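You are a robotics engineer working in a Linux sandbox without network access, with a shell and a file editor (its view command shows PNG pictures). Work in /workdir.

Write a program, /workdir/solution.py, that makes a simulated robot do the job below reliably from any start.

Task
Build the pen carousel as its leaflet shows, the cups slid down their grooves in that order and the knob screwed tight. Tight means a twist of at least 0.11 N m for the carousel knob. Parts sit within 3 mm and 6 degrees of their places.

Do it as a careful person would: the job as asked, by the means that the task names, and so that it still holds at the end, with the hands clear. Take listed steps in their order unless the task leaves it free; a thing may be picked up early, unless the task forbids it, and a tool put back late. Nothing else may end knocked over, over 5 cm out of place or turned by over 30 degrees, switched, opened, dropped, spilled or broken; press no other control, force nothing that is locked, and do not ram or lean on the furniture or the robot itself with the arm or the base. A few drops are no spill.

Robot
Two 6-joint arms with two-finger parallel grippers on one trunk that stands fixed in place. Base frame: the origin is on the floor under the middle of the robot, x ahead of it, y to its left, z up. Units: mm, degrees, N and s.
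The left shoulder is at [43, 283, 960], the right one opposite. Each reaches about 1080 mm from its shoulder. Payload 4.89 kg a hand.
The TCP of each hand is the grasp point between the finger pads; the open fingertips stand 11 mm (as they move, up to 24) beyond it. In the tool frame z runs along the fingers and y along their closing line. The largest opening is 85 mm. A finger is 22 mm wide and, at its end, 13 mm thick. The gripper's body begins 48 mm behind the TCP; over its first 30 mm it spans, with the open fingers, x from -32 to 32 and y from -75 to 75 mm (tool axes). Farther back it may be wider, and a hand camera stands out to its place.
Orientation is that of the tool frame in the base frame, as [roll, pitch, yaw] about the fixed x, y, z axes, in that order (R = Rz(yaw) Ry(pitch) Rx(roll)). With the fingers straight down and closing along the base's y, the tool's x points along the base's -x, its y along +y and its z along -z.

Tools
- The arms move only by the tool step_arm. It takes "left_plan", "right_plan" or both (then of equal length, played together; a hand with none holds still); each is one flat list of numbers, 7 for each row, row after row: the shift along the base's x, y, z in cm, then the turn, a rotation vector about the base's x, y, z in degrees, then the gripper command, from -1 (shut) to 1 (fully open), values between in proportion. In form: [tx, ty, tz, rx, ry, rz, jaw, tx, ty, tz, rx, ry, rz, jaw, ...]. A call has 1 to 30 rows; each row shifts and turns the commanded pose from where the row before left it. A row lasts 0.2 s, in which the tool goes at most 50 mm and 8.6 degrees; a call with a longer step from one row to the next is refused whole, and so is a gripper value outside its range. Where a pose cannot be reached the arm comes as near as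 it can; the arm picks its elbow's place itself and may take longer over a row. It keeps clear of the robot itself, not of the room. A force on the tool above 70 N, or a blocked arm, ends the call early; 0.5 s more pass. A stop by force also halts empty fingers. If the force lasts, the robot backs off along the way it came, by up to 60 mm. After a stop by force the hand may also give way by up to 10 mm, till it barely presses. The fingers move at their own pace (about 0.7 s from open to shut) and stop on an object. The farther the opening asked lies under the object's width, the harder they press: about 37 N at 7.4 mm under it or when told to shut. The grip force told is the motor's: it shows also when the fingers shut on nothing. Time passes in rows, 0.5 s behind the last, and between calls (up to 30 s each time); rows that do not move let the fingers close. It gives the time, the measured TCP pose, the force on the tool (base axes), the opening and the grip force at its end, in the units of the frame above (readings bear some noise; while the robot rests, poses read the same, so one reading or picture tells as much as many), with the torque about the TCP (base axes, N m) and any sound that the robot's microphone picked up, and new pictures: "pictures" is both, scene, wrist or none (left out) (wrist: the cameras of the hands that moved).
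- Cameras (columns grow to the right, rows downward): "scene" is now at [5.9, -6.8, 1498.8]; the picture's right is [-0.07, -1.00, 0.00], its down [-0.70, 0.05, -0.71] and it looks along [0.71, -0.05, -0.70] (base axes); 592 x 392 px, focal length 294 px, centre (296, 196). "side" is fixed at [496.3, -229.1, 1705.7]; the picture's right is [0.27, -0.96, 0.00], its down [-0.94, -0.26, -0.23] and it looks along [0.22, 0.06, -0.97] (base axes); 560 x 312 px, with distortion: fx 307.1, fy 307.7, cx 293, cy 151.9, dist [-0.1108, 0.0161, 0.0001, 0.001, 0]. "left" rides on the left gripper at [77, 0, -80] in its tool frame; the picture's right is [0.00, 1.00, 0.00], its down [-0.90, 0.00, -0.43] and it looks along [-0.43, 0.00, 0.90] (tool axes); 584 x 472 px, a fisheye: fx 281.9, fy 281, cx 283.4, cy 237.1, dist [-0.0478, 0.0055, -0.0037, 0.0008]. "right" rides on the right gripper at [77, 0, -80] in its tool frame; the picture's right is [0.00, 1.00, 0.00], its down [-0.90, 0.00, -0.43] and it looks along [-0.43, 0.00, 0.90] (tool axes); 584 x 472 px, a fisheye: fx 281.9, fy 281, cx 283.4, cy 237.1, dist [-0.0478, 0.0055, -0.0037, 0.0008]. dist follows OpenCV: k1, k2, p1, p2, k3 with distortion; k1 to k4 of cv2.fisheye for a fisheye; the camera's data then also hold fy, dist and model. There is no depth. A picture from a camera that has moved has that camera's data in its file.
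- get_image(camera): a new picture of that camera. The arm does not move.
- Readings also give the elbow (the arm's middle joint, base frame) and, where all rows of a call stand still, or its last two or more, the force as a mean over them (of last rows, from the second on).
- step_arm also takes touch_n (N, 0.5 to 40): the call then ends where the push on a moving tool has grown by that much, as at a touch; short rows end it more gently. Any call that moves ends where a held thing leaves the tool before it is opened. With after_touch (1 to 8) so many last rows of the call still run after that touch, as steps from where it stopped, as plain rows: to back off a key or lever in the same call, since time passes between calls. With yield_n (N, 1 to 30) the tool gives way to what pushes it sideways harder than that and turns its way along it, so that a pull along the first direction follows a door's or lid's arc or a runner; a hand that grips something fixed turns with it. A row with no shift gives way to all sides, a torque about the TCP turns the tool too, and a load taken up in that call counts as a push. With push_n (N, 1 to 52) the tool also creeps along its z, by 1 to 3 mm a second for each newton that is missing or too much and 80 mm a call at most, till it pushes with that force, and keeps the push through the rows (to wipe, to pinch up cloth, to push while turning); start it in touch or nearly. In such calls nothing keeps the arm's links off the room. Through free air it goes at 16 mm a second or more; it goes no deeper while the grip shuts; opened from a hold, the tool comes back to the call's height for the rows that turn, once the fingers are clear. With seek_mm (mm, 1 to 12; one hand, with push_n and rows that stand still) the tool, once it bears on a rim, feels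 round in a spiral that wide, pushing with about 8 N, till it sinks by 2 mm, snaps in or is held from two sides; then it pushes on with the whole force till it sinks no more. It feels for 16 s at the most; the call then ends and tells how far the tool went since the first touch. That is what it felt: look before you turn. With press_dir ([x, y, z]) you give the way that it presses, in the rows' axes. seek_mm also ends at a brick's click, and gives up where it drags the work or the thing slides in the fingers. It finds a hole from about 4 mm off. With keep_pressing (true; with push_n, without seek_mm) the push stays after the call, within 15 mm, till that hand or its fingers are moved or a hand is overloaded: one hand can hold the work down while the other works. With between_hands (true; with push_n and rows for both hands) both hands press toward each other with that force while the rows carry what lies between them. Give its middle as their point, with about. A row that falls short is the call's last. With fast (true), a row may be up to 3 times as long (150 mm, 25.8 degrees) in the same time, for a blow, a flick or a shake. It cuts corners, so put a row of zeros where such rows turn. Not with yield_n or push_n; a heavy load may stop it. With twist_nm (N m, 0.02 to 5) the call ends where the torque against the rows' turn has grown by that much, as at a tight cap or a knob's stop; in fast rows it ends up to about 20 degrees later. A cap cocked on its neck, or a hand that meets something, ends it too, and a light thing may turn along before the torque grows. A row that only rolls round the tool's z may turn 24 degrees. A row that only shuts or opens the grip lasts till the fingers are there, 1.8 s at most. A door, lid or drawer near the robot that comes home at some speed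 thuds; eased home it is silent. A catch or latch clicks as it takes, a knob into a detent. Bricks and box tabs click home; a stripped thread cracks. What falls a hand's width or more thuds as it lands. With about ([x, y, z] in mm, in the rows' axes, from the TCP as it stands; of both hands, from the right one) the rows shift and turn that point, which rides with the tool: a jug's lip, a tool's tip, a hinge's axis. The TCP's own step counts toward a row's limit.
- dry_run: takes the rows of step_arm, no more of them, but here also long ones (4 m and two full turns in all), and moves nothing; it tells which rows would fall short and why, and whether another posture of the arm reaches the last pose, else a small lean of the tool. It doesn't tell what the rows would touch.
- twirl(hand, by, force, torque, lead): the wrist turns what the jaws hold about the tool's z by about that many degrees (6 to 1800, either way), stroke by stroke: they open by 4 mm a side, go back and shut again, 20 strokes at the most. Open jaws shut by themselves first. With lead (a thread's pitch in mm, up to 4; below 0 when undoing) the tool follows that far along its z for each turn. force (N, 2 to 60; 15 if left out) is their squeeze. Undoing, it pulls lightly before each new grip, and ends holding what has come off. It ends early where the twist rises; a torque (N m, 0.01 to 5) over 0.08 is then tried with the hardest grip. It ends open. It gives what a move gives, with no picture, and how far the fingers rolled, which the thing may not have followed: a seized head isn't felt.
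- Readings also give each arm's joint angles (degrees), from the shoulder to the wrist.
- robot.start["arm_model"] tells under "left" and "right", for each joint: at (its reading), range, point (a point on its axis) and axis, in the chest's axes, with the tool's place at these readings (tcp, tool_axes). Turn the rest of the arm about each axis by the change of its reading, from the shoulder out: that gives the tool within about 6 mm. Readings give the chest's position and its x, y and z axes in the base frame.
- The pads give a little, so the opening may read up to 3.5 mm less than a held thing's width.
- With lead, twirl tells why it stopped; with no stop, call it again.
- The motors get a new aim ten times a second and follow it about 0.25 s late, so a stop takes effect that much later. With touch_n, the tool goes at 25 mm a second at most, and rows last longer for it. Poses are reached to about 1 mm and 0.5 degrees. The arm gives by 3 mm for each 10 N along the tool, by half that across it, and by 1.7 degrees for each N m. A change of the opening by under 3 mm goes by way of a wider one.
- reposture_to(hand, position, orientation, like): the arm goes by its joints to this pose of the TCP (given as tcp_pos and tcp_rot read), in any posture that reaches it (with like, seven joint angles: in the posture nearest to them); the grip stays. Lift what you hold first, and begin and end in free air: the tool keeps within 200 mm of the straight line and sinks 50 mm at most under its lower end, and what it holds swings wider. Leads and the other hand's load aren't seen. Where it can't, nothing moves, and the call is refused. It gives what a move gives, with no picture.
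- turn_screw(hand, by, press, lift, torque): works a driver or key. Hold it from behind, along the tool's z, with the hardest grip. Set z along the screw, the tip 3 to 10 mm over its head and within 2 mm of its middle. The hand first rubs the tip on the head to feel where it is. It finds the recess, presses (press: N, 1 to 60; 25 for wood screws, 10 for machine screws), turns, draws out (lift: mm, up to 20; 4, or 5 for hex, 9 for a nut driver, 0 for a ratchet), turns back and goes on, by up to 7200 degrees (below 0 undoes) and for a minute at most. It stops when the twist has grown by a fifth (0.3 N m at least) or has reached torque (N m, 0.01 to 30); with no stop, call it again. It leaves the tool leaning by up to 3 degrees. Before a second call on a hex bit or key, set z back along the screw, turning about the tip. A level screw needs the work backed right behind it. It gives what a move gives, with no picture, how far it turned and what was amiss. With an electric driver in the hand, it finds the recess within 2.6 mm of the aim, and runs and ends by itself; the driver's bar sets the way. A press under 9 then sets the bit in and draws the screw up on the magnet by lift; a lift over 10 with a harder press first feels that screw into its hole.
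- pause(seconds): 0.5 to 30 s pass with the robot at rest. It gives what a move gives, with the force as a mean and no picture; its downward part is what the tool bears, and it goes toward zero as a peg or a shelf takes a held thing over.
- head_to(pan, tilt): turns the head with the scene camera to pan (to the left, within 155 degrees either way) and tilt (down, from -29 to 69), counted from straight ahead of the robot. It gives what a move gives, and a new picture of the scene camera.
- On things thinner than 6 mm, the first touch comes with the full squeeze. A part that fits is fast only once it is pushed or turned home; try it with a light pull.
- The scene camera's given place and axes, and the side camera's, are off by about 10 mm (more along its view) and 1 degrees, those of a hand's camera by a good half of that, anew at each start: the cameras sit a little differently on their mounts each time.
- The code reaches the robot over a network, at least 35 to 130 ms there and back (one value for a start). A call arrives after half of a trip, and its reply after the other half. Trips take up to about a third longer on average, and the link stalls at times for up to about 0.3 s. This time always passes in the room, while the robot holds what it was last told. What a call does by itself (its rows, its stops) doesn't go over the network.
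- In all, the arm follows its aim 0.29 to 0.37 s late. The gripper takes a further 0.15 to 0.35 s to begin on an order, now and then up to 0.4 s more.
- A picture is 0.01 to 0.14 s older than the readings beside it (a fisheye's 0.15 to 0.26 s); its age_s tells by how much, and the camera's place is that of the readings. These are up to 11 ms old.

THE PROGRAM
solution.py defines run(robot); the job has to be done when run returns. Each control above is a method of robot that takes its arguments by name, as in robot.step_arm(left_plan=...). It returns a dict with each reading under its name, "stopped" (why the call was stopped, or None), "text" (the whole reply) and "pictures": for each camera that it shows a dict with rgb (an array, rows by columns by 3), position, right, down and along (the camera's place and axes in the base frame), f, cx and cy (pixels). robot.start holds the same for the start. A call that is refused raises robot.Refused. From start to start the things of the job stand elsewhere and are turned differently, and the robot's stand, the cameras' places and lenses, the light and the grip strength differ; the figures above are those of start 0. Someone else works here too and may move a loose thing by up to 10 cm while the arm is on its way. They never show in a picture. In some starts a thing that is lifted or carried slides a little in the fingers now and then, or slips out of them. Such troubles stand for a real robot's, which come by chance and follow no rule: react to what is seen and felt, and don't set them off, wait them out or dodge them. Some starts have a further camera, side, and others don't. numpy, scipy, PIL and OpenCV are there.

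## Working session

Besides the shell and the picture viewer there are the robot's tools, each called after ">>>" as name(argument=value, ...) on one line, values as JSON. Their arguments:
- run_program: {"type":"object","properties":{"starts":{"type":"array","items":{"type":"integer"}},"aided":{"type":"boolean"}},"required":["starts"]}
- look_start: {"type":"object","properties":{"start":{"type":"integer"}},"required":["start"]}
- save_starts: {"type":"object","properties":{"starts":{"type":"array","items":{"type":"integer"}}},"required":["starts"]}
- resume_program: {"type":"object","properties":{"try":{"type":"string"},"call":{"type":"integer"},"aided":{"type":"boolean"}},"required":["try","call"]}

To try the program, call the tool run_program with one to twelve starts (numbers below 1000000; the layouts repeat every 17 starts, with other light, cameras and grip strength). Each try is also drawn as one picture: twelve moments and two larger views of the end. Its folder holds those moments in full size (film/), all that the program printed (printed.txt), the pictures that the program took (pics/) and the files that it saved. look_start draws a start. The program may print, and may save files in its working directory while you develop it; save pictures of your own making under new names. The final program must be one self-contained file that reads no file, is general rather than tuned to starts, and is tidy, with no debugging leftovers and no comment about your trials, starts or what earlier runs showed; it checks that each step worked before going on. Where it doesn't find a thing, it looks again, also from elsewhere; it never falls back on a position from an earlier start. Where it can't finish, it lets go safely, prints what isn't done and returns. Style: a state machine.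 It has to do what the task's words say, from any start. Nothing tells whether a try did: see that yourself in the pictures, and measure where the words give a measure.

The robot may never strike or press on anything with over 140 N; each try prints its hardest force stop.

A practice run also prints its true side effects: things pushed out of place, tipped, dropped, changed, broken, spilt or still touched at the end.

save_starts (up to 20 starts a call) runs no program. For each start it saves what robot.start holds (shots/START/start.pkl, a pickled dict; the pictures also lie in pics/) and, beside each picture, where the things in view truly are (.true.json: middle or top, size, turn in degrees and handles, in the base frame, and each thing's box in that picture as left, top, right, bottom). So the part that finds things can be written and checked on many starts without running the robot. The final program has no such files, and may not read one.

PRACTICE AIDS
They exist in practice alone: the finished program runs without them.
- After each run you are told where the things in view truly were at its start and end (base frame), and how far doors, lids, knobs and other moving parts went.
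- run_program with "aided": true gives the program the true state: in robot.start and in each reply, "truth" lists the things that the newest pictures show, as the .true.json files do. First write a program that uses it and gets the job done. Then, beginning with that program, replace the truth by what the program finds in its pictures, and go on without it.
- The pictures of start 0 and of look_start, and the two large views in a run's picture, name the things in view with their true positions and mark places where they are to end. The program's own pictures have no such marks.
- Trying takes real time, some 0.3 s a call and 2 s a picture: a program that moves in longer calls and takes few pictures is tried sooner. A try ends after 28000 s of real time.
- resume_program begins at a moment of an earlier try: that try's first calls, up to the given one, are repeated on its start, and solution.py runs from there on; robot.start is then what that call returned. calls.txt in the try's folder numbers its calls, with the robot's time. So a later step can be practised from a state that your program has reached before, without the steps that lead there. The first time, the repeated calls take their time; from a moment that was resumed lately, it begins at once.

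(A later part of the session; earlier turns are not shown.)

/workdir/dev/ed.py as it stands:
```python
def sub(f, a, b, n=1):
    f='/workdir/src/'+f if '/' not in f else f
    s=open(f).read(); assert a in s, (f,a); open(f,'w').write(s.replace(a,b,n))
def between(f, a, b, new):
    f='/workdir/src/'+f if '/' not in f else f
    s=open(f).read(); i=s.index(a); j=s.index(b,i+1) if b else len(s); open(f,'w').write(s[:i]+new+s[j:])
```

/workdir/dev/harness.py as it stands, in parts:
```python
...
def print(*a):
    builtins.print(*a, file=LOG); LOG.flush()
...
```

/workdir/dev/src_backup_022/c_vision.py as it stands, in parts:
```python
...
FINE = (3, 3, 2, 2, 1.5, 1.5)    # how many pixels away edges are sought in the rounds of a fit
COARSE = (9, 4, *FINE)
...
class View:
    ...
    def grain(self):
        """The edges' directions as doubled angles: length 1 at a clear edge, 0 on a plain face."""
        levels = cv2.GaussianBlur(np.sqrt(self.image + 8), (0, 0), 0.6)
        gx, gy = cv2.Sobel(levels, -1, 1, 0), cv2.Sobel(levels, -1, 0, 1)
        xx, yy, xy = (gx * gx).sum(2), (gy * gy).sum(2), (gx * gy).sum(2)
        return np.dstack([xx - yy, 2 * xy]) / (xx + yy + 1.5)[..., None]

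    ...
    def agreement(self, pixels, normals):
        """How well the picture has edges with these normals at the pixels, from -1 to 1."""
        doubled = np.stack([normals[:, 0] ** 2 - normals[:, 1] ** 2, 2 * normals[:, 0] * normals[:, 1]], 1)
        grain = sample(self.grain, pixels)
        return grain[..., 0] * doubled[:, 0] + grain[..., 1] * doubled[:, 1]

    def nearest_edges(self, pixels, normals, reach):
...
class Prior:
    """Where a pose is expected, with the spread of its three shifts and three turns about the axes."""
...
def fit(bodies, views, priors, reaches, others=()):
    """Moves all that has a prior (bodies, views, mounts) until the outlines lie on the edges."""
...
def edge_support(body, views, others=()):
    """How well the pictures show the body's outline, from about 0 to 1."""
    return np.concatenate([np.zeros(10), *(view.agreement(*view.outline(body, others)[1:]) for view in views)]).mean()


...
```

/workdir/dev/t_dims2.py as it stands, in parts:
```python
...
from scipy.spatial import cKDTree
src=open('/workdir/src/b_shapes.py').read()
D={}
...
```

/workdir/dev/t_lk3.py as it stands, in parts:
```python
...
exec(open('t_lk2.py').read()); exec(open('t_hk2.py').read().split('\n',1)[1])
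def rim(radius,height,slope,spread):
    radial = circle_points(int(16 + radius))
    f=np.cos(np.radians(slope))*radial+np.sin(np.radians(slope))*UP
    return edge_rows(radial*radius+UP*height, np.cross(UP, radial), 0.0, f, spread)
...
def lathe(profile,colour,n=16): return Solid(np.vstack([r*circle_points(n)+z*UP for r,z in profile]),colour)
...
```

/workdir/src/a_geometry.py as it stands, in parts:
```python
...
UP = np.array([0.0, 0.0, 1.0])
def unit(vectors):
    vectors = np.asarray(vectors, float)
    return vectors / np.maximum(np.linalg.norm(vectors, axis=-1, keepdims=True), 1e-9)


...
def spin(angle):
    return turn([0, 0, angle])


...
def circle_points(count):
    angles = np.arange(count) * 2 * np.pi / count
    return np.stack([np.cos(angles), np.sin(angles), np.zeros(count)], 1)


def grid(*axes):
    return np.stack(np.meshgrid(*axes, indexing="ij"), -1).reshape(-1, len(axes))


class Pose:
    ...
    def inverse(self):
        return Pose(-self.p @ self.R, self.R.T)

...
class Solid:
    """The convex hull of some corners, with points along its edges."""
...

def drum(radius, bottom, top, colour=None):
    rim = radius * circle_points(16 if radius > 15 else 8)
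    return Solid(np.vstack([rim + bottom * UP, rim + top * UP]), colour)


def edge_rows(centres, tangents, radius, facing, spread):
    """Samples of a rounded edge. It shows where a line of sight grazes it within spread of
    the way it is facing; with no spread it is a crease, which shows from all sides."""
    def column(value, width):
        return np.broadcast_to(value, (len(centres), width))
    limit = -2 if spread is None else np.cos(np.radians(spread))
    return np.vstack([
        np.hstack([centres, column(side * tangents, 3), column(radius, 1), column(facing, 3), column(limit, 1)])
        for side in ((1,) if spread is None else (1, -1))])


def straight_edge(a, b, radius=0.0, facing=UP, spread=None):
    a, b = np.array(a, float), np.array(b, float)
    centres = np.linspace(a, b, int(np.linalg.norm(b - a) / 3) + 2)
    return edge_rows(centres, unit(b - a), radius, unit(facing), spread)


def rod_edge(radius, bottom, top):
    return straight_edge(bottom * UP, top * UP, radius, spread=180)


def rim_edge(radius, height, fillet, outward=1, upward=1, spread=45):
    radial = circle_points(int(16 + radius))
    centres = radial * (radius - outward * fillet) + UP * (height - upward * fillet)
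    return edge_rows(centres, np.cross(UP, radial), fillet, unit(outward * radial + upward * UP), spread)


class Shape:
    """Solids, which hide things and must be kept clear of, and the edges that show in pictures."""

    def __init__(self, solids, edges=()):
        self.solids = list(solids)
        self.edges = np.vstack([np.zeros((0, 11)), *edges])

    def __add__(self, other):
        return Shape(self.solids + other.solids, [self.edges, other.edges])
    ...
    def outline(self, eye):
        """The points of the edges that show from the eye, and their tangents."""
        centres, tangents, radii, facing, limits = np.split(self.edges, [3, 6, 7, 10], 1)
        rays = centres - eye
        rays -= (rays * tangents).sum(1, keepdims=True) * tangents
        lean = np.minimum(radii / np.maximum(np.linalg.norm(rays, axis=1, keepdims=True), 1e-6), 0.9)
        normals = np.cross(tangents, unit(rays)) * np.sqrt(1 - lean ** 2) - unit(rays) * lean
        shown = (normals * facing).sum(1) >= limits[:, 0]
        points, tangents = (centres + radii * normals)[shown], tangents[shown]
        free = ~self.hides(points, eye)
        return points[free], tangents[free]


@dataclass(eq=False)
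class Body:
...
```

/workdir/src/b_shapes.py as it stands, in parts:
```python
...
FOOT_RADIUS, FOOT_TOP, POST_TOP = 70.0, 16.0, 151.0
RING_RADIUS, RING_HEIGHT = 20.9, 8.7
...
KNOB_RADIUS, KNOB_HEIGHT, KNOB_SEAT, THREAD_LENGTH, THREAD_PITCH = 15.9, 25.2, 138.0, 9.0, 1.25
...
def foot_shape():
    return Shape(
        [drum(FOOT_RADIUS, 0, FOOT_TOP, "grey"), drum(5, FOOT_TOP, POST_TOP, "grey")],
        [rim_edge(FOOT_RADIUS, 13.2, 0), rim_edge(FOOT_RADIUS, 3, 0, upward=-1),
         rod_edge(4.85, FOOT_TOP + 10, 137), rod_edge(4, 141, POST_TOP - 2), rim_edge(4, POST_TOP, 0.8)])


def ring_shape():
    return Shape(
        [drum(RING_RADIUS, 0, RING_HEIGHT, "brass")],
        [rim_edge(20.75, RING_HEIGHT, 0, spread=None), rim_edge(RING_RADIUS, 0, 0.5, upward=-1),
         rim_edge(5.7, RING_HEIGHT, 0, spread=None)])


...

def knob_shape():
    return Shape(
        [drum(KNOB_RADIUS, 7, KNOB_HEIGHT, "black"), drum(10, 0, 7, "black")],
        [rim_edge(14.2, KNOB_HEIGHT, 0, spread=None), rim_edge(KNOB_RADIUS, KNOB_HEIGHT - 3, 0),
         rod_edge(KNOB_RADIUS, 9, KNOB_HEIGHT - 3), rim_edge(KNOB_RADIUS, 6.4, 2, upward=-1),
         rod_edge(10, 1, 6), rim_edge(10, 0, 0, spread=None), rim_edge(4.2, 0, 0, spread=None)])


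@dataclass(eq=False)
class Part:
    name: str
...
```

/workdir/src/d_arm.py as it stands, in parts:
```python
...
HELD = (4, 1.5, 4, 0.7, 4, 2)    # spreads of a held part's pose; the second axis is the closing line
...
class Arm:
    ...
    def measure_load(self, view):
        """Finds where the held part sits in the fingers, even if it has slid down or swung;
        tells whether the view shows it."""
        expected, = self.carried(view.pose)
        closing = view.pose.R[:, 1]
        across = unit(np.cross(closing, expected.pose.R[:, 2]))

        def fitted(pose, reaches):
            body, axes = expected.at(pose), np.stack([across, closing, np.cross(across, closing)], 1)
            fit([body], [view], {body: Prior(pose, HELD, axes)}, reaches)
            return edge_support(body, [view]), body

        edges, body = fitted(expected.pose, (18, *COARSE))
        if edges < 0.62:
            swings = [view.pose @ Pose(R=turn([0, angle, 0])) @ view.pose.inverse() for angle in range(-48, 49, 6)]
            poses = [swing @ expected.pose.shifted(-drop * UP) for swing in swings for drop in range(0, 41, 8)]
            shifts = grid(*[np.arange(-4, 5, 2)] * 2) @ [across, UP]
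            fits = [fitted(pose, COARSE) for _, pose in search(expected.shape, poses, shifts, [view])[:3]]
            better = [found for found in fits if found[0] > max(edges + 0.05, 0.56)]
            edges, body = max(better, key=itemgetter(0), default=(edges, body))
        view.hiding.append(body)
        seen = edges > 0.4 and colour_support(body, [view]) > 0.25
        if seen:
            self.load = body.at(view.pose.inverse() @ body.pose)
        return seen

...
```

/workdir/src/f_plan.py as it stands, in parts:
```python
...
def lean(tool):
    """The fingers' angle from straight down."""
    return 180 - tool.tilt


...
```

View /workdir/dev/a.png

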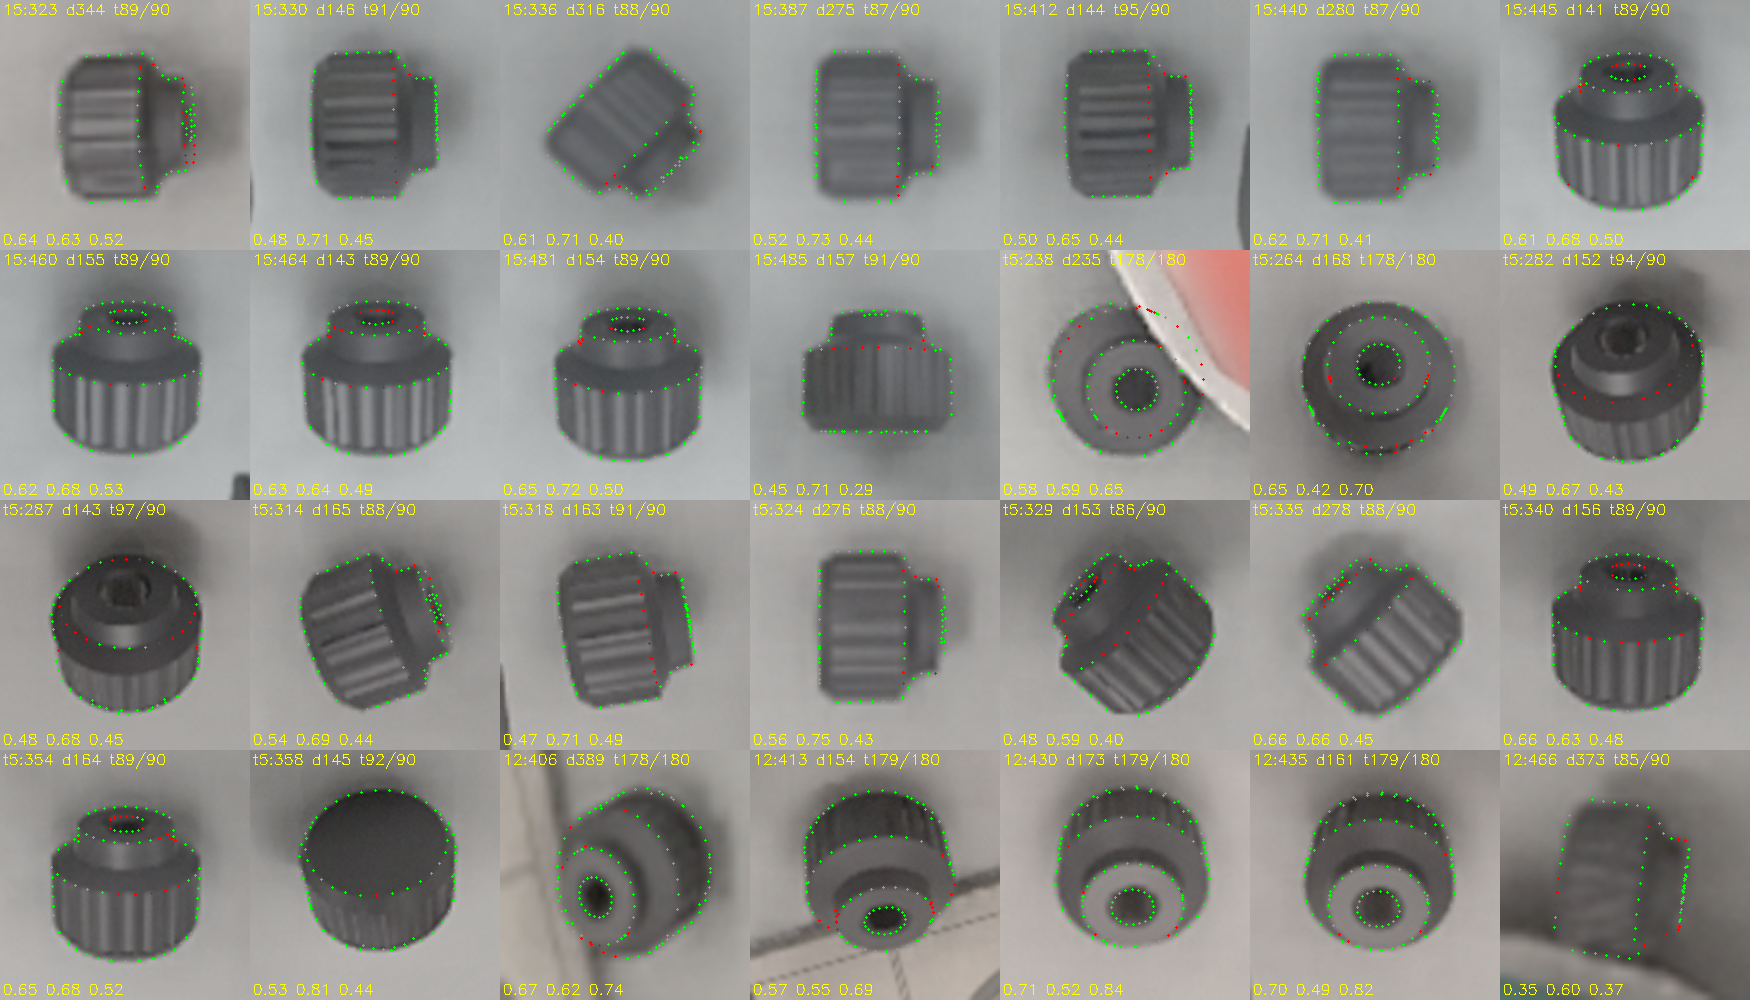

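```bash
cd /workdir && cat > /tmp/e1.py <<'EOF'
from ed import *
sub('src/a_geometry.py', '''def rod_edge(''', '''def plain_face(points, facing):
    """Samples of a face that shows no edges; they have no tangents."""
    return edge_rows(points, np.zeros(3), 0, facing, 65)[:len(points)]


def rod_edge(''')
between('src/a_geometry.py', 'def rim_edge(', 'class Shape', '''def rim_edge(radius, height, fillet=0.0, slope=45, spread=45):
    """The slope is the angle by which the edge faces upward."""
    radial, (out, up) = circle_points(int(16 + radius)), spin(slope)[:2, 0]
    centres = radial * (radius - fillet) + UP * (height - np.sign(slope) * fillet)
    return edge_rows(centres, np.cross(UP, radial), fillet, out * radial + up * UP, spread)


''')
sub('src/a_geometry.py', '''        normals = np.cross(tangents, unit(rays)) * np.sqrt(1 - lean ** 2) - unit(rays) * lean
        shown = (normals * facing).sum(1) >= limits[:, 0]
''', '''        lean[~tangents.any(1)] = 1
        normals = np.cross(tangents, unit(rays)) * np.sqrt(1 - lean ** 2) - unit(rays) * lean
        end_on = (np.abs((unit(centres - eye) * tangents).sum(1)) > 0.85) & (np.abs(tangents[:, 2]) < 0.1)
        shown = ((normals * facing).sum(1) >= limits[:, 0]) & ~end_on
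''')
sub('src/a_geometry.py', '''        """The points of the edges that show from the eye, and their tangents."""''', '''        """The points of the edges that show from the eye, and their tangents. Rims seen end-on do not count."""''')
between('src/a_geometry.py', 'def drum(', 'def edge_rows', '''def lathe(profile, colour=None):
    """A round solid, from the radii and heights of its rims."""
    rim = circle_points(16 if max(profile)[0] > 15 else 8)
    return Solid(np.vstack([radius * rim + height * UP for radius, height in profile]), colour)


def drum(radius, bottom, top, colour=None):
    return lathe([(radius, bottom), (radius, top)], colour)


''')
sub('src/b_shapes.py', 'rim_edge(FOOT_RADIUS, 13.2, 0), rim_edge(FOOT_RADIUS, 3, 0, upward=-1)', 'rim_edge(FOOT_RADIUS, 13.2), rim_edge(FOOT_RADIUS, 3, slope=-45)')
sub('src/b_shapes.py', 'rim_edge(RING_RADIUS, 0, 0.5, upward=-1)', 'rim_edge(RING_RADIUS, 0, 0.5, slope=-45)')
sub('src/b_shapes.py', ', 0, spread=None)', ', spread=None)', 99)
between('src/b_shapes.py', 'def knob_shape', '@dataclass', '''def knob_shape():
    r, collar, low, high = KNOB_RADIUS, 5.0, 8.5, 22.5
    edges = [rim_edge(14.2, KNOB_HEIGHT, spread=None), plain_face(grid(*[np.linspace(-8, 8, 4)] * 2, [KNOB_HEIGHT]), UP),
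             rim_edge(r, high, slope=17, spread=17), rod_edge(r, low + 1, high - 1), rim_edge(r, low, slope=-30, spread=30),
             rod_edge(10, 1, collar - 1), rim_edge(10, 0, spread=None), rim_edge(4.2, 0, spread=None)]
    edges += [straight_edge(r * out + 13 * UP, r * out + 18 * UP) for out in circle_points(12)]    # the knurling
    return Shape([lathe([(10, collar), (r, low), (r, high), (14.2, KNOB_HEIGHT)], "black"), drum(10, 0, collar, "black")], edges)


''')
sub('src/c_vision.py', '''        """How well the picture has edges with these normals at the pixels, from -1 to 1."""
''', '''        """How well the picture has edges with these normals at the pixels, and none where there is no normal."""
''')
sub('src/c_vision.py', '''        return grain[..., 0] * doubled[:, 0] + grain[..., 1] * doubled[:, 1]
''', '''        agreement, plain = grain[..., 0] * doubled[:, 0] + grain[..., 1] * doubled[:, 1], ~normals.any(1)
        agreement[..., plain] = 0.9 - 1.5 * np.linalg.norm(grain[..., plain, :], axis=-1)
        return agreement
''')
EOF
PYTHONPATH=dev python3 /tmp/e1.py; grep -n "rim_edge" src/b_shapes.py; cd dev; python3 - <<'EOF'
s=open('t_lk3.py').read()
a=s.index('def rim('); b=s.index('SKIP=')
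open('t_lk3.py','w').write(s[:a]+s[b:])
EOF
(python3 t_lk3.py "stats(knob_shape(),'new')" > o1.txt 2>&1 & python3 t_lk3.py "test(knob_shape(),'new'); ltest(knob_shape(),SKIP)" > o2.txt 2>&1; wait); cat o1.txt o2.txt
```

```text
17:        [rim_edge(FOOT_RADIUS, 13.2), rim_edge(FOOT_RADIUS, 3, slope=-45),
18:         rod_edge(4.85, FOOT_TOP + 10, 137), rod_edge(4, 141, POST_TOP - 2), rim_edge(4, POST_TOP, 0.8)])
24:        [rim_edge(20.75, RING_HEIGHT, spread=None), rim_edge(RING_RADIUS, 0, 0.5, slope=-45),
25:         rim_edge(5.7, RING_HEIGHT, spread=None)])
30:    edges = [rim_edge(PLATE_RADIUS, PLATE_TOP, spread=None),
31:             rod_edge(SLEEVE_RADIUS, HUB_TOP + 3, SLEEVE_TOP - 3), rim_edge(SLEEVE_RADIUS, SLEEVE_TOP, 1),
32:             rim_edge(5.2, SLEEVE_TOP, spread=None)]
74:    edges = [rim_edge(14.2, KNOB_HEIGHT, spread=None), plain_face(grid(*[np.linspace(-8, 8, 4)] * 2, [KNOB_HEIGHT]), UP),
75:             rim_edge(r, high, slope=17, spread=17), rod_edge(r, low + 1, high - 1), rim_edge(r, low, slope=-30, spread=30),
76:             rod_edge(10, 1, collar - 1), rim_edge(10, 0, spread=None), rim_edge(4.2, 0, spread=None)]
new
    0 near 10 support [0.72 0.74] margin [0.17 0.2  0.21]
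    90 near 16 support [0.66 0.74] margin [0.18 0.22 0.27]
    90 far  8 support [0.59 0.72] margin [0.11 0.24 0.29]
    180 near 4 support [0.65 0.72] margin [0.07 0.11 0.15]
    180 far  2 support [0.6  0.64] margin [-0.02 -0.    0.01]
new
   table 41 support [0.   0.56 0.73 0.76] mean [ 0.14  0.03 -0.67  0.03] sd [0.82 0.63 0.42 0.02]
   held 36 support [0.46 0.48 0.54 0.61] mean [-0.59  0.35 -0.23  1.54] sd [0.58 0.35 0.57 0.65]
   post 63 support [0.59 0.64 0.67 0.7 ] mean [-0.26  0.31 -0.36  0.96] sd [0.31 0.32 0.49 0.26]
52
```

View /workdir/dev/a.png

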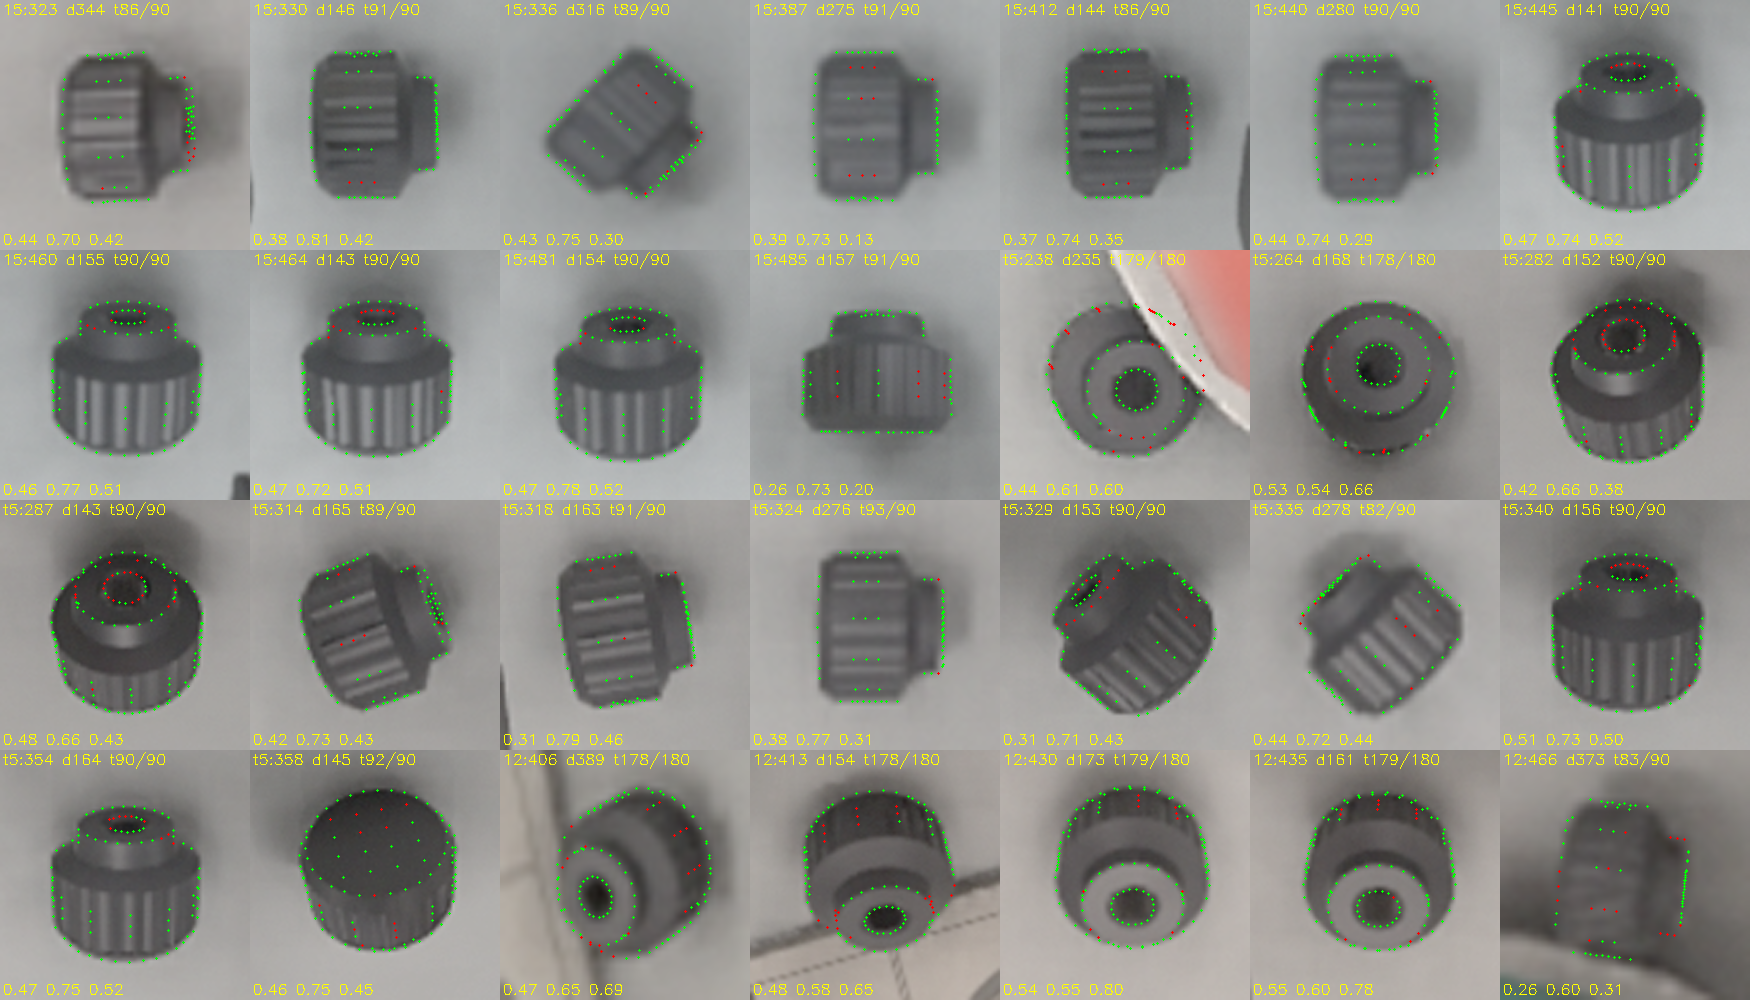

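```bash
cd /workdir/dev; cat >> t_lk3.py <<'EOF'
EOF
cat > /tmp/v.py <<'EOF'
def shape(collar=5.0,low=8.5,high=22.5,knurl=12,top=14.2,zs=None,r=KNOB_RADIUS,hole=4.2,k0=13,k1=18):
    edges = [rim_edge(top, KNOB_HEIGHT, spread=None), plain_face(grid(*[np.linspace(-8, 8, 4)] * 2, [KNOB_HEIGHT]), UP),
             rim_edge(r, high, slope=17, spread=17), rod_edge(r, low + 1, high - 1), rim_edge(r, low, slope=-30, spread=30),
             rod_edge(10, 1, collar - 1), rim_edge(10, 0, spread=None), rim_edge(hole, 0, spread=None)]
    edges += [straight_edge(r * out + k0 * UP, r * out + k1 * UP) for out in (circle_points(knurl) if knurl else [])]    # the knurling
    return Shape([lathe([(10, collar), (r, zs or low), (r, high), (14.2, KNOB_HEIGHT)], "black"), drum(10, 0, collar, "black")], edges)
EOF
(python3 t_lk3.py "exec(open('/tmp/v.py').read()); test(shape(knurl=0),'noknurl'); test(shape(low=7.5),'7.5'); test(shape(low=7.5,knurl=0),'7.5 noknurl');test(shape(low=7,knurl=0),'7 noknurl')" > o1.txt 2>&1 & python3 t_lk3.py "exec(open('/tmp/v.py').read()); test(shape(zs=7),'zs7'); test(shape(low=7.5,zs=6.5),'7.5 6.5'); test(shape(low=7),'7'); test(shape(low=7.5),'7.5','held')" > o2.txt 2>&1; wait); cat o1.txt o2.txt
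```

```text
noknurl
   table 41 support [0.   0.57 0.76 0.79] mean [ 0.16  0.02 -0.73  0.03] sd [0.42 0.81 0.41 0.02]
   held 36 support [0.47 0.49 0.55 0.62] mean [-0.55  0.38 -0.29  1.55] sd [0.52 0.33 0.46 0.69]
   post 63 support [0.6  0.65 0.68 0.72] mean [-0.17  0.31 -0.45  0.91] sd [0.31 0.32 0.5  0.26]
7.5
   table 41 support [0.   0.56 0.73 0.76] mean [ 0.39 -0.   -0.79  0.02] sd [0.66 0.88 0.41 0.01]
   held 36 support [0.42 0.48 0.53 0.6 ] mean [ 0.61  0.37 -1.03  0.92] sd [1.14 0.44 0.78 1.32]
   post 63 support [0.58 0.64 0.67 0.71] mean [ 0.48  0.29 -0.84  0.53] sd [0.33 0.33 0.51 0.2 ]
7.5 noknurl
   table 41 support [0.   0.57 0.76 0.79] mean [ 0.32  0.05 -0.85  0.02] sd [0.4  0.75 0.41 0.01]
   held 36 support [0.49 0.49 0.54 0.6 ] mean [ 0.81  0.36 -1.2   0.65] sd [0.7  0.3  0.49 1.  ]
   post 63 support [0.63 0.65 0.7  0.72] mean [ 0.62  0.28 -0.97  0.45] sd [0.33 0.33 0.5  0.16]
7 noknurl
   table 41 support [0.   0.57 0.76 0.79] mean [ 0.38  0.06 -0.89  0.01] sd [0.4  0.73 0.41 0.01]
   held 36 support [0.48 0.5  0.54 0.6 ] mean [ 1.5   0.38 -1.67  0.64] sd [0.56 0.31 0.49 0.45]
   post 63 support [0.63 0.65 0.7  0.73] mean [ 0.95  0.27 -1.19  0.27] sd [0.4  0.33 0.5  0.15]
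zs7
   table 41 support [0.   0.57 0.73 0.76] mean [ 0.13  0.05 -0.67  0.03] sd [0.42 0.7  0.42 0.02]
   held 36 support [0.44 0.48 0.53 0.61] mean [-0.34  0.39 -0.35  1.16] sd [0.59 0.4  0.53 0.63]
   post 63 support [0.59 0.64 0.68 0.71] mean [-0.21  0.31 -0.39  0.88] sd [0.32 0.32 0.49 0.24]
7.5 6.5
   table 41 support [0.   0.56 0.73 0.76] mean [ 0.4   0.   -0.79  0.02] sd [0.69 0.88 0.41 0.01]
   held 36 support [0.46 0.48 0.54 0.61] mean [ 0.89  0.36 -1.23  0.64] sd [0.71 0.27 0.52 0.95]
   post 63 support [0.57 0.64 0.67 0.71] mean [ 0.52  0.28 -0.87  0.49] sd [0.35 0.33 0.51 0.17]
7
   table 41 support [0.   0.57 0.73 0.76] mean [ 0.45  0.04 -0.83  0.01] sd [0.65 0.81 0.41 0.01]
   held 36 support [0.46 0.47 0.53 0.6 ] mean [ 1.26  0.33 -1.49  1.09] sd [1.12 0.33 0.75 1.54]
   post 63 support [0.57 0.63 0.67 0.71] mean [ 0.75  0.28 -1.02  0.36] sd [0.42 0.34 0.53 0.18]
7.5
   table 41 support [0.   0.56 0.73 0.76] mean [ 0.39 -0.   -0.79  0.02] sd [0.66 0.88 0.41 0.01]
   held 36 support [0.42 0.48 0.53 0.6 ] mean [ 0.61  0.37 -1.03  0.92] sd [1.14 0.44 0.78 1.32]
   post 63 support [0.58 0.64 0.67 0.71] mean [ 0.48  0.29 -0.84  0.53] sd [0.33 0.33 0.51 0.2 ]
```

View /workdir/dev/a.png

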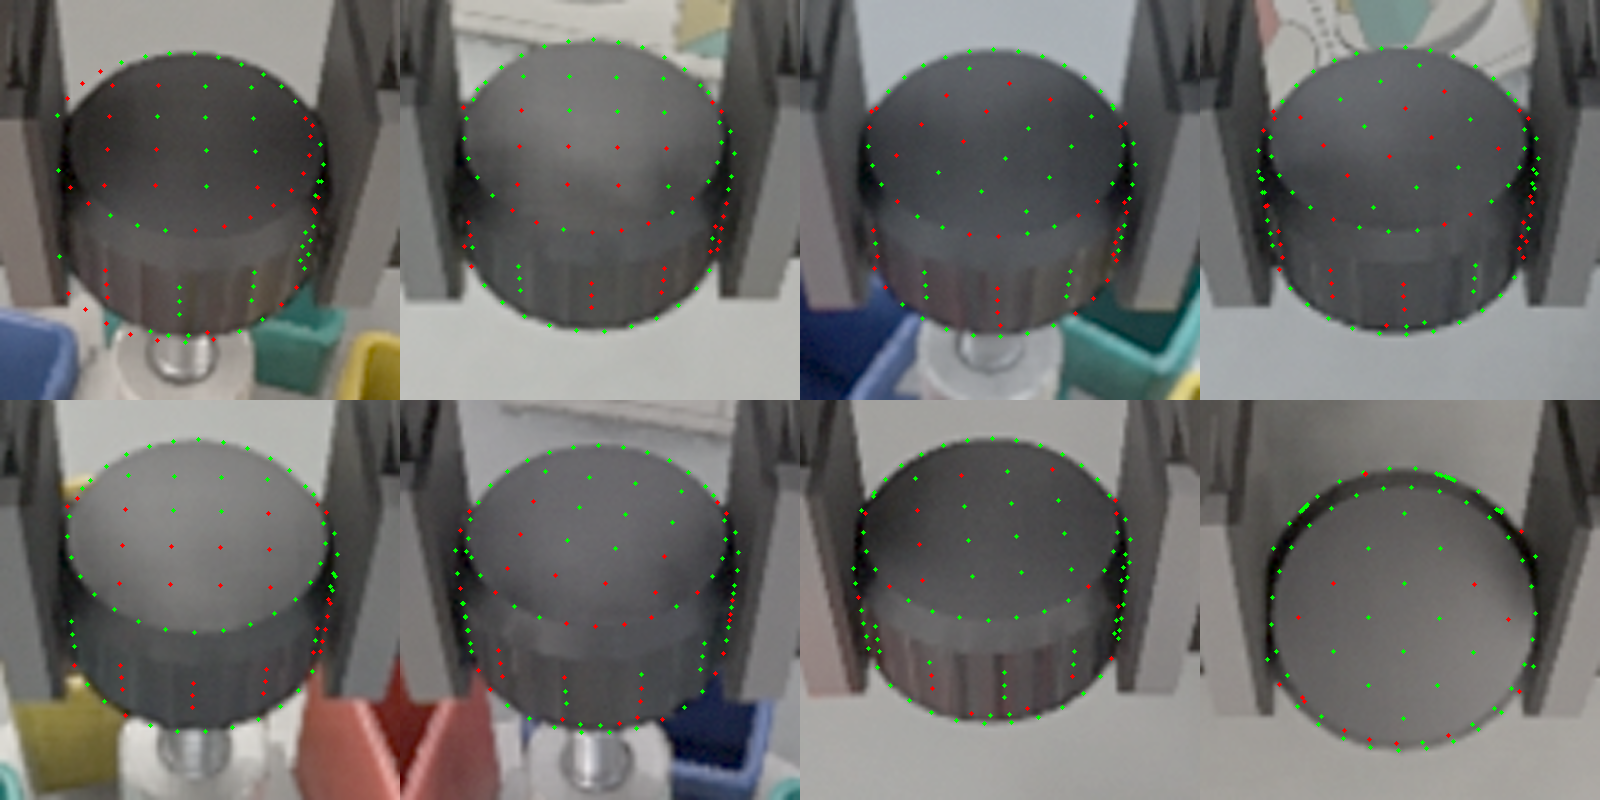

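```bash
cd /workdir/dev; cat >> /tmp/v.py <<'EOF'
def old(n16=True):
    return Shape([drum(KNOB_RADIUS, 7, KNOB_HEIGHT, "black"), drum(10, 0, 7, "black")],
        [rod_edge(KNOB_RADIUS, 9, KNOB_HEIGHT - 3), rod_edge(10, 1, 6), rim_edge(14.2, KNOB_HEIGHT, 0, spread=None), rim_edge(KNOB_RADIUS, KNOB_HEIGHT-3),
         rim_edge(KNOB_RADIUS, 6.4, 2, slope=-45), rim_edge(10, 0, spread=None), rim_edge(4.2, 0, spread=None)])
def held(S,label):
    rng=np.random.default_rng(0); res=[]
    for d,i,kind,v,c in V:
        if kind!='held' or lean(v.pose)>10: continue
        for k in range(4):
            closing=v.pose.R[:,1]; across=unit(np.cross(closing,UP)); axes=np.stack([across,closing,np.cross(across,closing)],1)
            pose=Pose(c-12.7*UP+axes@(rng.normal(size=3)*[.7,.7,.5])+UP*(4 if k==3 else -.7),spin(rng.uniform(0,360))); b=Body(S,pose)
            fit([b],[v],{b:Prior(pose,HELD,axes)},(18,*COARSE)); err=b.pose.p+12.7*UP-c
            res.append([edge_support(b,[v]),err@across,err@closing,err[2],b.pose.tilt])
    r=np.array(res); print(label,'support',np.percentile(r[:,0],[0,10,50]),'median',np.median(r[:,1:],0),'sd',r[:,1:].std(0),'worst',np.abs(r[:,1:]-np.median(r[:,1:],0)).max(0),flush=True)
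EOF
(python3 t_lk3.py "exec(open('/tmp/v.py').read()); held(old(),'old'); held(shape(low=8),'8'); held(shape(low=8,knurl=0),'8 noknurl');held(shape(low=8,zs=7,knurl=0),'8 zs7 noknurl'); held(shape(low=8,zs=7,knurl=0,r=15.7),'r15.7'); held(shape(low=8,zs=7,knurl=0,top=14),'top14')" > o1.txt 2>&1 & python3 t_lk3.py "exec(open('/tmp/v.py').read()); stats(shape(low=8,zs=7,knurl=0),'noknurl');stats(shape(low=8,zs=7),'knurl')" > o2.txt 2>&1; wait); cat o1.txt o2.txt
```

```text
old support [0.39 0.52 0.57] median [ 0.43  0.35 -0.95  0.75] sd [0.7  0.33 0.61 0.69] worst [3.05 1.07 2.56 3.11]
8 support [0.16 0.47 0.53] median [ 0.27  0.38 -0.74  0.89] sd [0.85 0.43 1.05 1.09] worst [3.31 2.59 8.96 4.73]
8 noknurl support [0.22 0.5  0.54] median [ 0.32  0.38 -0.86  0.8 ] sd [0.63 0.31 0.81 0.84] worst [3.28 0.9  7.6  3.73]
8 zs7 noknurl support [0.21 0.51 0.55] median [ 0.38  0.38 -0.89  0.68] sd [0.51 0.31 0.83 0.6 ] worst [2.64 0.79 8.02 3.07]
r15.7 support [0.25 0.51 0.55] median [-0.36  0.39 -0.41  1.36] sd [0.67 0.33 0.69 0.6 ] worst [5.73 1.07 5.95 2.32]
top14 support [0.24 0.51 0.55] median [ 0.39  0.37 -0.5   0.52] sd [0.43 0.37 0.75 0.5 ] worst [1.95 2.32 7.02 3.21]
noknurl
    0 near 10 support [0.75 0.77] margin [0.17 0.17 0.19]
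    90 near 16 support [0.64 0.73] margin [0.13 0.19 0.23]
    90 far  8 support [0.55 0.69] margin [0.03 0.08 0.17]
    180 near 4 support [0.68 0.78] margin [0.1  0.16 0.2 ]
    180 far  2 support [0.68 0.71] margin [0.02 0.06 0.09]
knurl
    0 near 10 support [0.72 0.75] margin [0.18 0.19 0.2 ]
    90 near 16 support [0.67 0.74] margin [0.19 0.23 0.27]
    90 far  8 support [0.59 0.72] margin [0.12 0.22 0.27]
    180 near 4 support [0.66 0.74] margin [0.08 0.13 0.16]
    180 far  2 support [0.6  0.64] margin [-0.05 -0.02 -0.  ]
```

```bash
cd /workdir && cat > /tmp/e1.py <<'EOF'
from ed import *
between('src/b_shapes.py', 'def knob_shape', '@dataclass', '''def knob_shape():
    r, top, collar, low, high = KNOB_RADIUS, KNOB_HEIGHT, 5.0, 8.0, 22.5
    return Shape(
        [lathe([(10, collar), (r, low - 1), (r, high), (14, top)], "black"), drum(10, 0, collar, "black")],
        [rim_edge(14, top, spread=None), plain_face(grid(*[np.linspace(-8, 8, 4)] * 2, [top]), UP),
         rim_edge(r, high, slope=17, spread=17), rod_edge(r, low + 1, high - 1), rim_edge(r, low, slope=-30, spread=30),
         rod_edge(10, 1, collar - 1), rim_edge(10, 0, spread=None), rim_edge(4.2, 0, spread=None)])


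''')
sub('src/d_arm.py', '''        edges, body = fitted(expected.pose, (18, *COARSE))
''', '''        edges, body = max([fitted(expected.pose, FINE), fitted(expected.pose, (18, *COARSE))], key=itemgetter(0))
''')
sub('src/d_arm.py', 'max(edges + 0.05, 0.56)', 'max(edges + 0.05, 0.48)')
EOF
PYTHONPATH=dev python3 /tmp/e1.py; cd dev; cat >> /tmp/v.py <<'EOF'
def held2():
    rng=np.random.default_rng(0); res=[]; S=knob_shape(); arm=Arm.__new__(Arm)
    for d,i,kind,v,c in V:
        if kind!='held' or lean(v.pose)>10: continue
        for k in range(4):
            closing=v.pose.R[:,1]; across=unit(np.cross(closing,UP)); axes=np.stack([across,closing,np.cross(across,closing)],1)
            pose=Pose(c-12.7*UP+axes@(rng.normal(size=3)*[.7,.7,.5])+UP*(4 if k==3 else -.7),spin(rng.uniform(0,360)))
            arm.load=Body(S,v.pose.inverse()@pose); seen=arm.measure_load(v); b=v.hiding.pop(); err=b.pose.p+12.7*UP-c
            res.append([k==3,edge_support(b,[v]),err@across,err@closing,err[2],b.pose.tilt])
            if abs(err@across-.3)>1.1 or not seen: print(d,i,k,seen,np.array(res[-1]))
    a=np.array(res)
    for s in (0,1):
        r=a[a[:,0]==s,1:]; print('slid',s,'support',np.percentile(r[:,0],[0,10,50]),'median',np.median(r[:,1:],0),'sd',r[:,1:].std(0),'worst',np.abs(r[:,1:]-np.median(r[:,1:],0)).max(0),flush=True)
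EOF
(python3 t_lk3.py "exec(open('/tmp/v.py').read()); held2()" > o1.txt 2>&1 & python3 t_lk3.py "test(knob_shape(),'new'); stats(knob_shape(),'new')" > o2.txt 2>&1; wait); cat o1.txt o2.txt
```

```text
020_start8 320 0 True [ 0.    0.59  3.49  1.1  -1.07 11.9 ]
020_start8 320 1 True [ 0.    0.59  3.51  1.14 -1.01 12.2 ]
020_start8 320 2 True [ 0.    0.52 -2.07  0.49  0.61  4.12]
020_start8 320 3 True [ 1.    0.53 -1.56  0.7   0.03  3.74]
020_start8 325 1 True [ 0.    0.55  4.51  0.6  -0.43 17.05]
022_start1 348 3 True [ 1.    0.56 -0.93 -0.24  0.49  2.01]
slid 0 support [0.45 0.52 0.55] median [ 0.43  0.37 -0.52  0.52] sd [0.74 0.3  0.45 2.31] worst [ 4.07  0.77  1.13 16.53]
slid 1 support [0.46 0.51 0.55] median [ 0.35  0.39 -0.46  0.58] sd [0.54 0.3  0.45 0.67] worst [1.91 0.63 0.98 3.15]
new
   table 41 support [0.   0.57 0.76 0.79] mean [ 0.25 -0.08 -0.7   0.01] sd [0.45 0.98 0.41 0.01]
   held 36 support [0.48 0.5  0.55 0.61] mean [ 0.27  0.39 -0.44  0.66] sd [0.56 0.29 0.45 0.73]
   post 63 support [0.63 0.66 0.7  0.73] mean [ 0.2   0.3  -0.38  0.22] sd [0.3  0.33 0.51 0.12]
new
    0 near 10 support [0.75 0.77] margin [0.17 0.17 0.19]
    90 near 16 support [0.64 0.73] margin [0.14 0.19 0.23]
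    90 far  8 support [0.55 0.69] margin [0.03 0.08 0.19]
    180 near 4 support [0.68 0.78] margin [0.09 0.18 0.21]
    180 far  2 support [0.68 0.71] margin [0.02 0.06 0.1 ]
```

```bash
cd /workdir/dev; python3 t_lk3.py "
V[:]=[x for x in V if x[0]=='020_start8' and x[2]=='held']*2+[x for x in V if x[0]=='022_start1' and x[2]=='held']*2
test(knob_shape(),'new','held')"; grep -n "knob" ../runs/020_start8/trace.txt | head; grep -A12 "take right knob\|take left knob" ../runs/020_start8/trace.txt | cut -c1-180
```

```text
new
   held 8 support [0.51 0.51 0.52 0.59] mean [-0.67  0.34  0.1   1.74] sd [0.85 0.37 0.32 1.63]
1:[0 t=0] survey left ['foot', 'ring', 'turntable', 'red cup', 'yellow cup', 'teal cup', 'blue cup', 'knob']
9:   locate knob True [624.69  51.5  729.47] tilt 0 ERR [-0.3 -0.5 -0.8] yaw 0.0 tilt 0.0/0 
175:   plan right knob mounts=True cost 20 lean 0->0 roll 1->106 from [625.  51. 730.] to [ 816. -103.  869.] cpu 1.0
176:[307 t=513] approach right knob
177:   track knob True [0.77 0.63] [624.68  51.87 729.67] ERR [-0.3 -0.1 -0.6] yaw 0.0 tilt 0.0/0 
178:[313 t=522] take right knob
180:[316 t=528] carry right knob
183:[320 t=535] mate right knob
187:[327 t=545] screw right knob
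190:   track knob True [0.62 0.83] [ 816.23 -103.08  873.3 ] ERR [ 0.4 -0.2 -1. ] yaw 0.0 tilt 0.9/0 
[313 t=522] take right knob
   # 314 step_arm 5  [624.5, 52.3, 757.4] F [0.1, -0.5, -0.3] M [0.03, -0.03, 0.02] 
[316 t=528] carry right knob
   load True [0.55 0.92] at [ 1.51 -0.01 27.3 ] step [ 0.3  -1.6   0.65 -3.75 -2.4   0.17] w 31.5 ERR [-0.4 -0.9 -0.2] yaw 0.0 tilt 4.8/0
   track foot True [0.8  0.55] [ 815.69 -103.43  730.94] ERR [-0.3  0.3  0.6] yaw 0.1 tilt 0.2/0 
[320 t=535] mate right knob
   load True [0.53 0.86] at [ 1.27  0.23 27.69] step [-0.35  0.12 -0.37 -0.39 -0.16  0.  ] w 31.5 ERR [-0.5 -0.7 -0.4] yaw 0.0 tilt 0.5/4
   track foot True [0.79 0.6 ] [ 816.01 -103.63  730.89] ERR [-0.1  0.2  0.6] yaw 0.1 tilt 0.2/0 
   # 327 step_arm 2.5 STOP [816.7, -104.3, 906.6] F [0.5, 0.0, -0.9] M [-0.01, -0.03, -0.01] depth 1.9
[327 t=545] screw right knob
   # 328 ['fingers rolled: 720.0']
   # 328 twirl   [817.0, -104.7, 905.6] F [-0.5, -0.7, 0.0] M [0.0, 0.01, 0.05] 
   track knob True [0.62 0.83] [ 816.23 -103.08  873.3 ] ERR [ 0.4 -0.2 -1. ] yaw 0.0 tilt 0.9/0 
```

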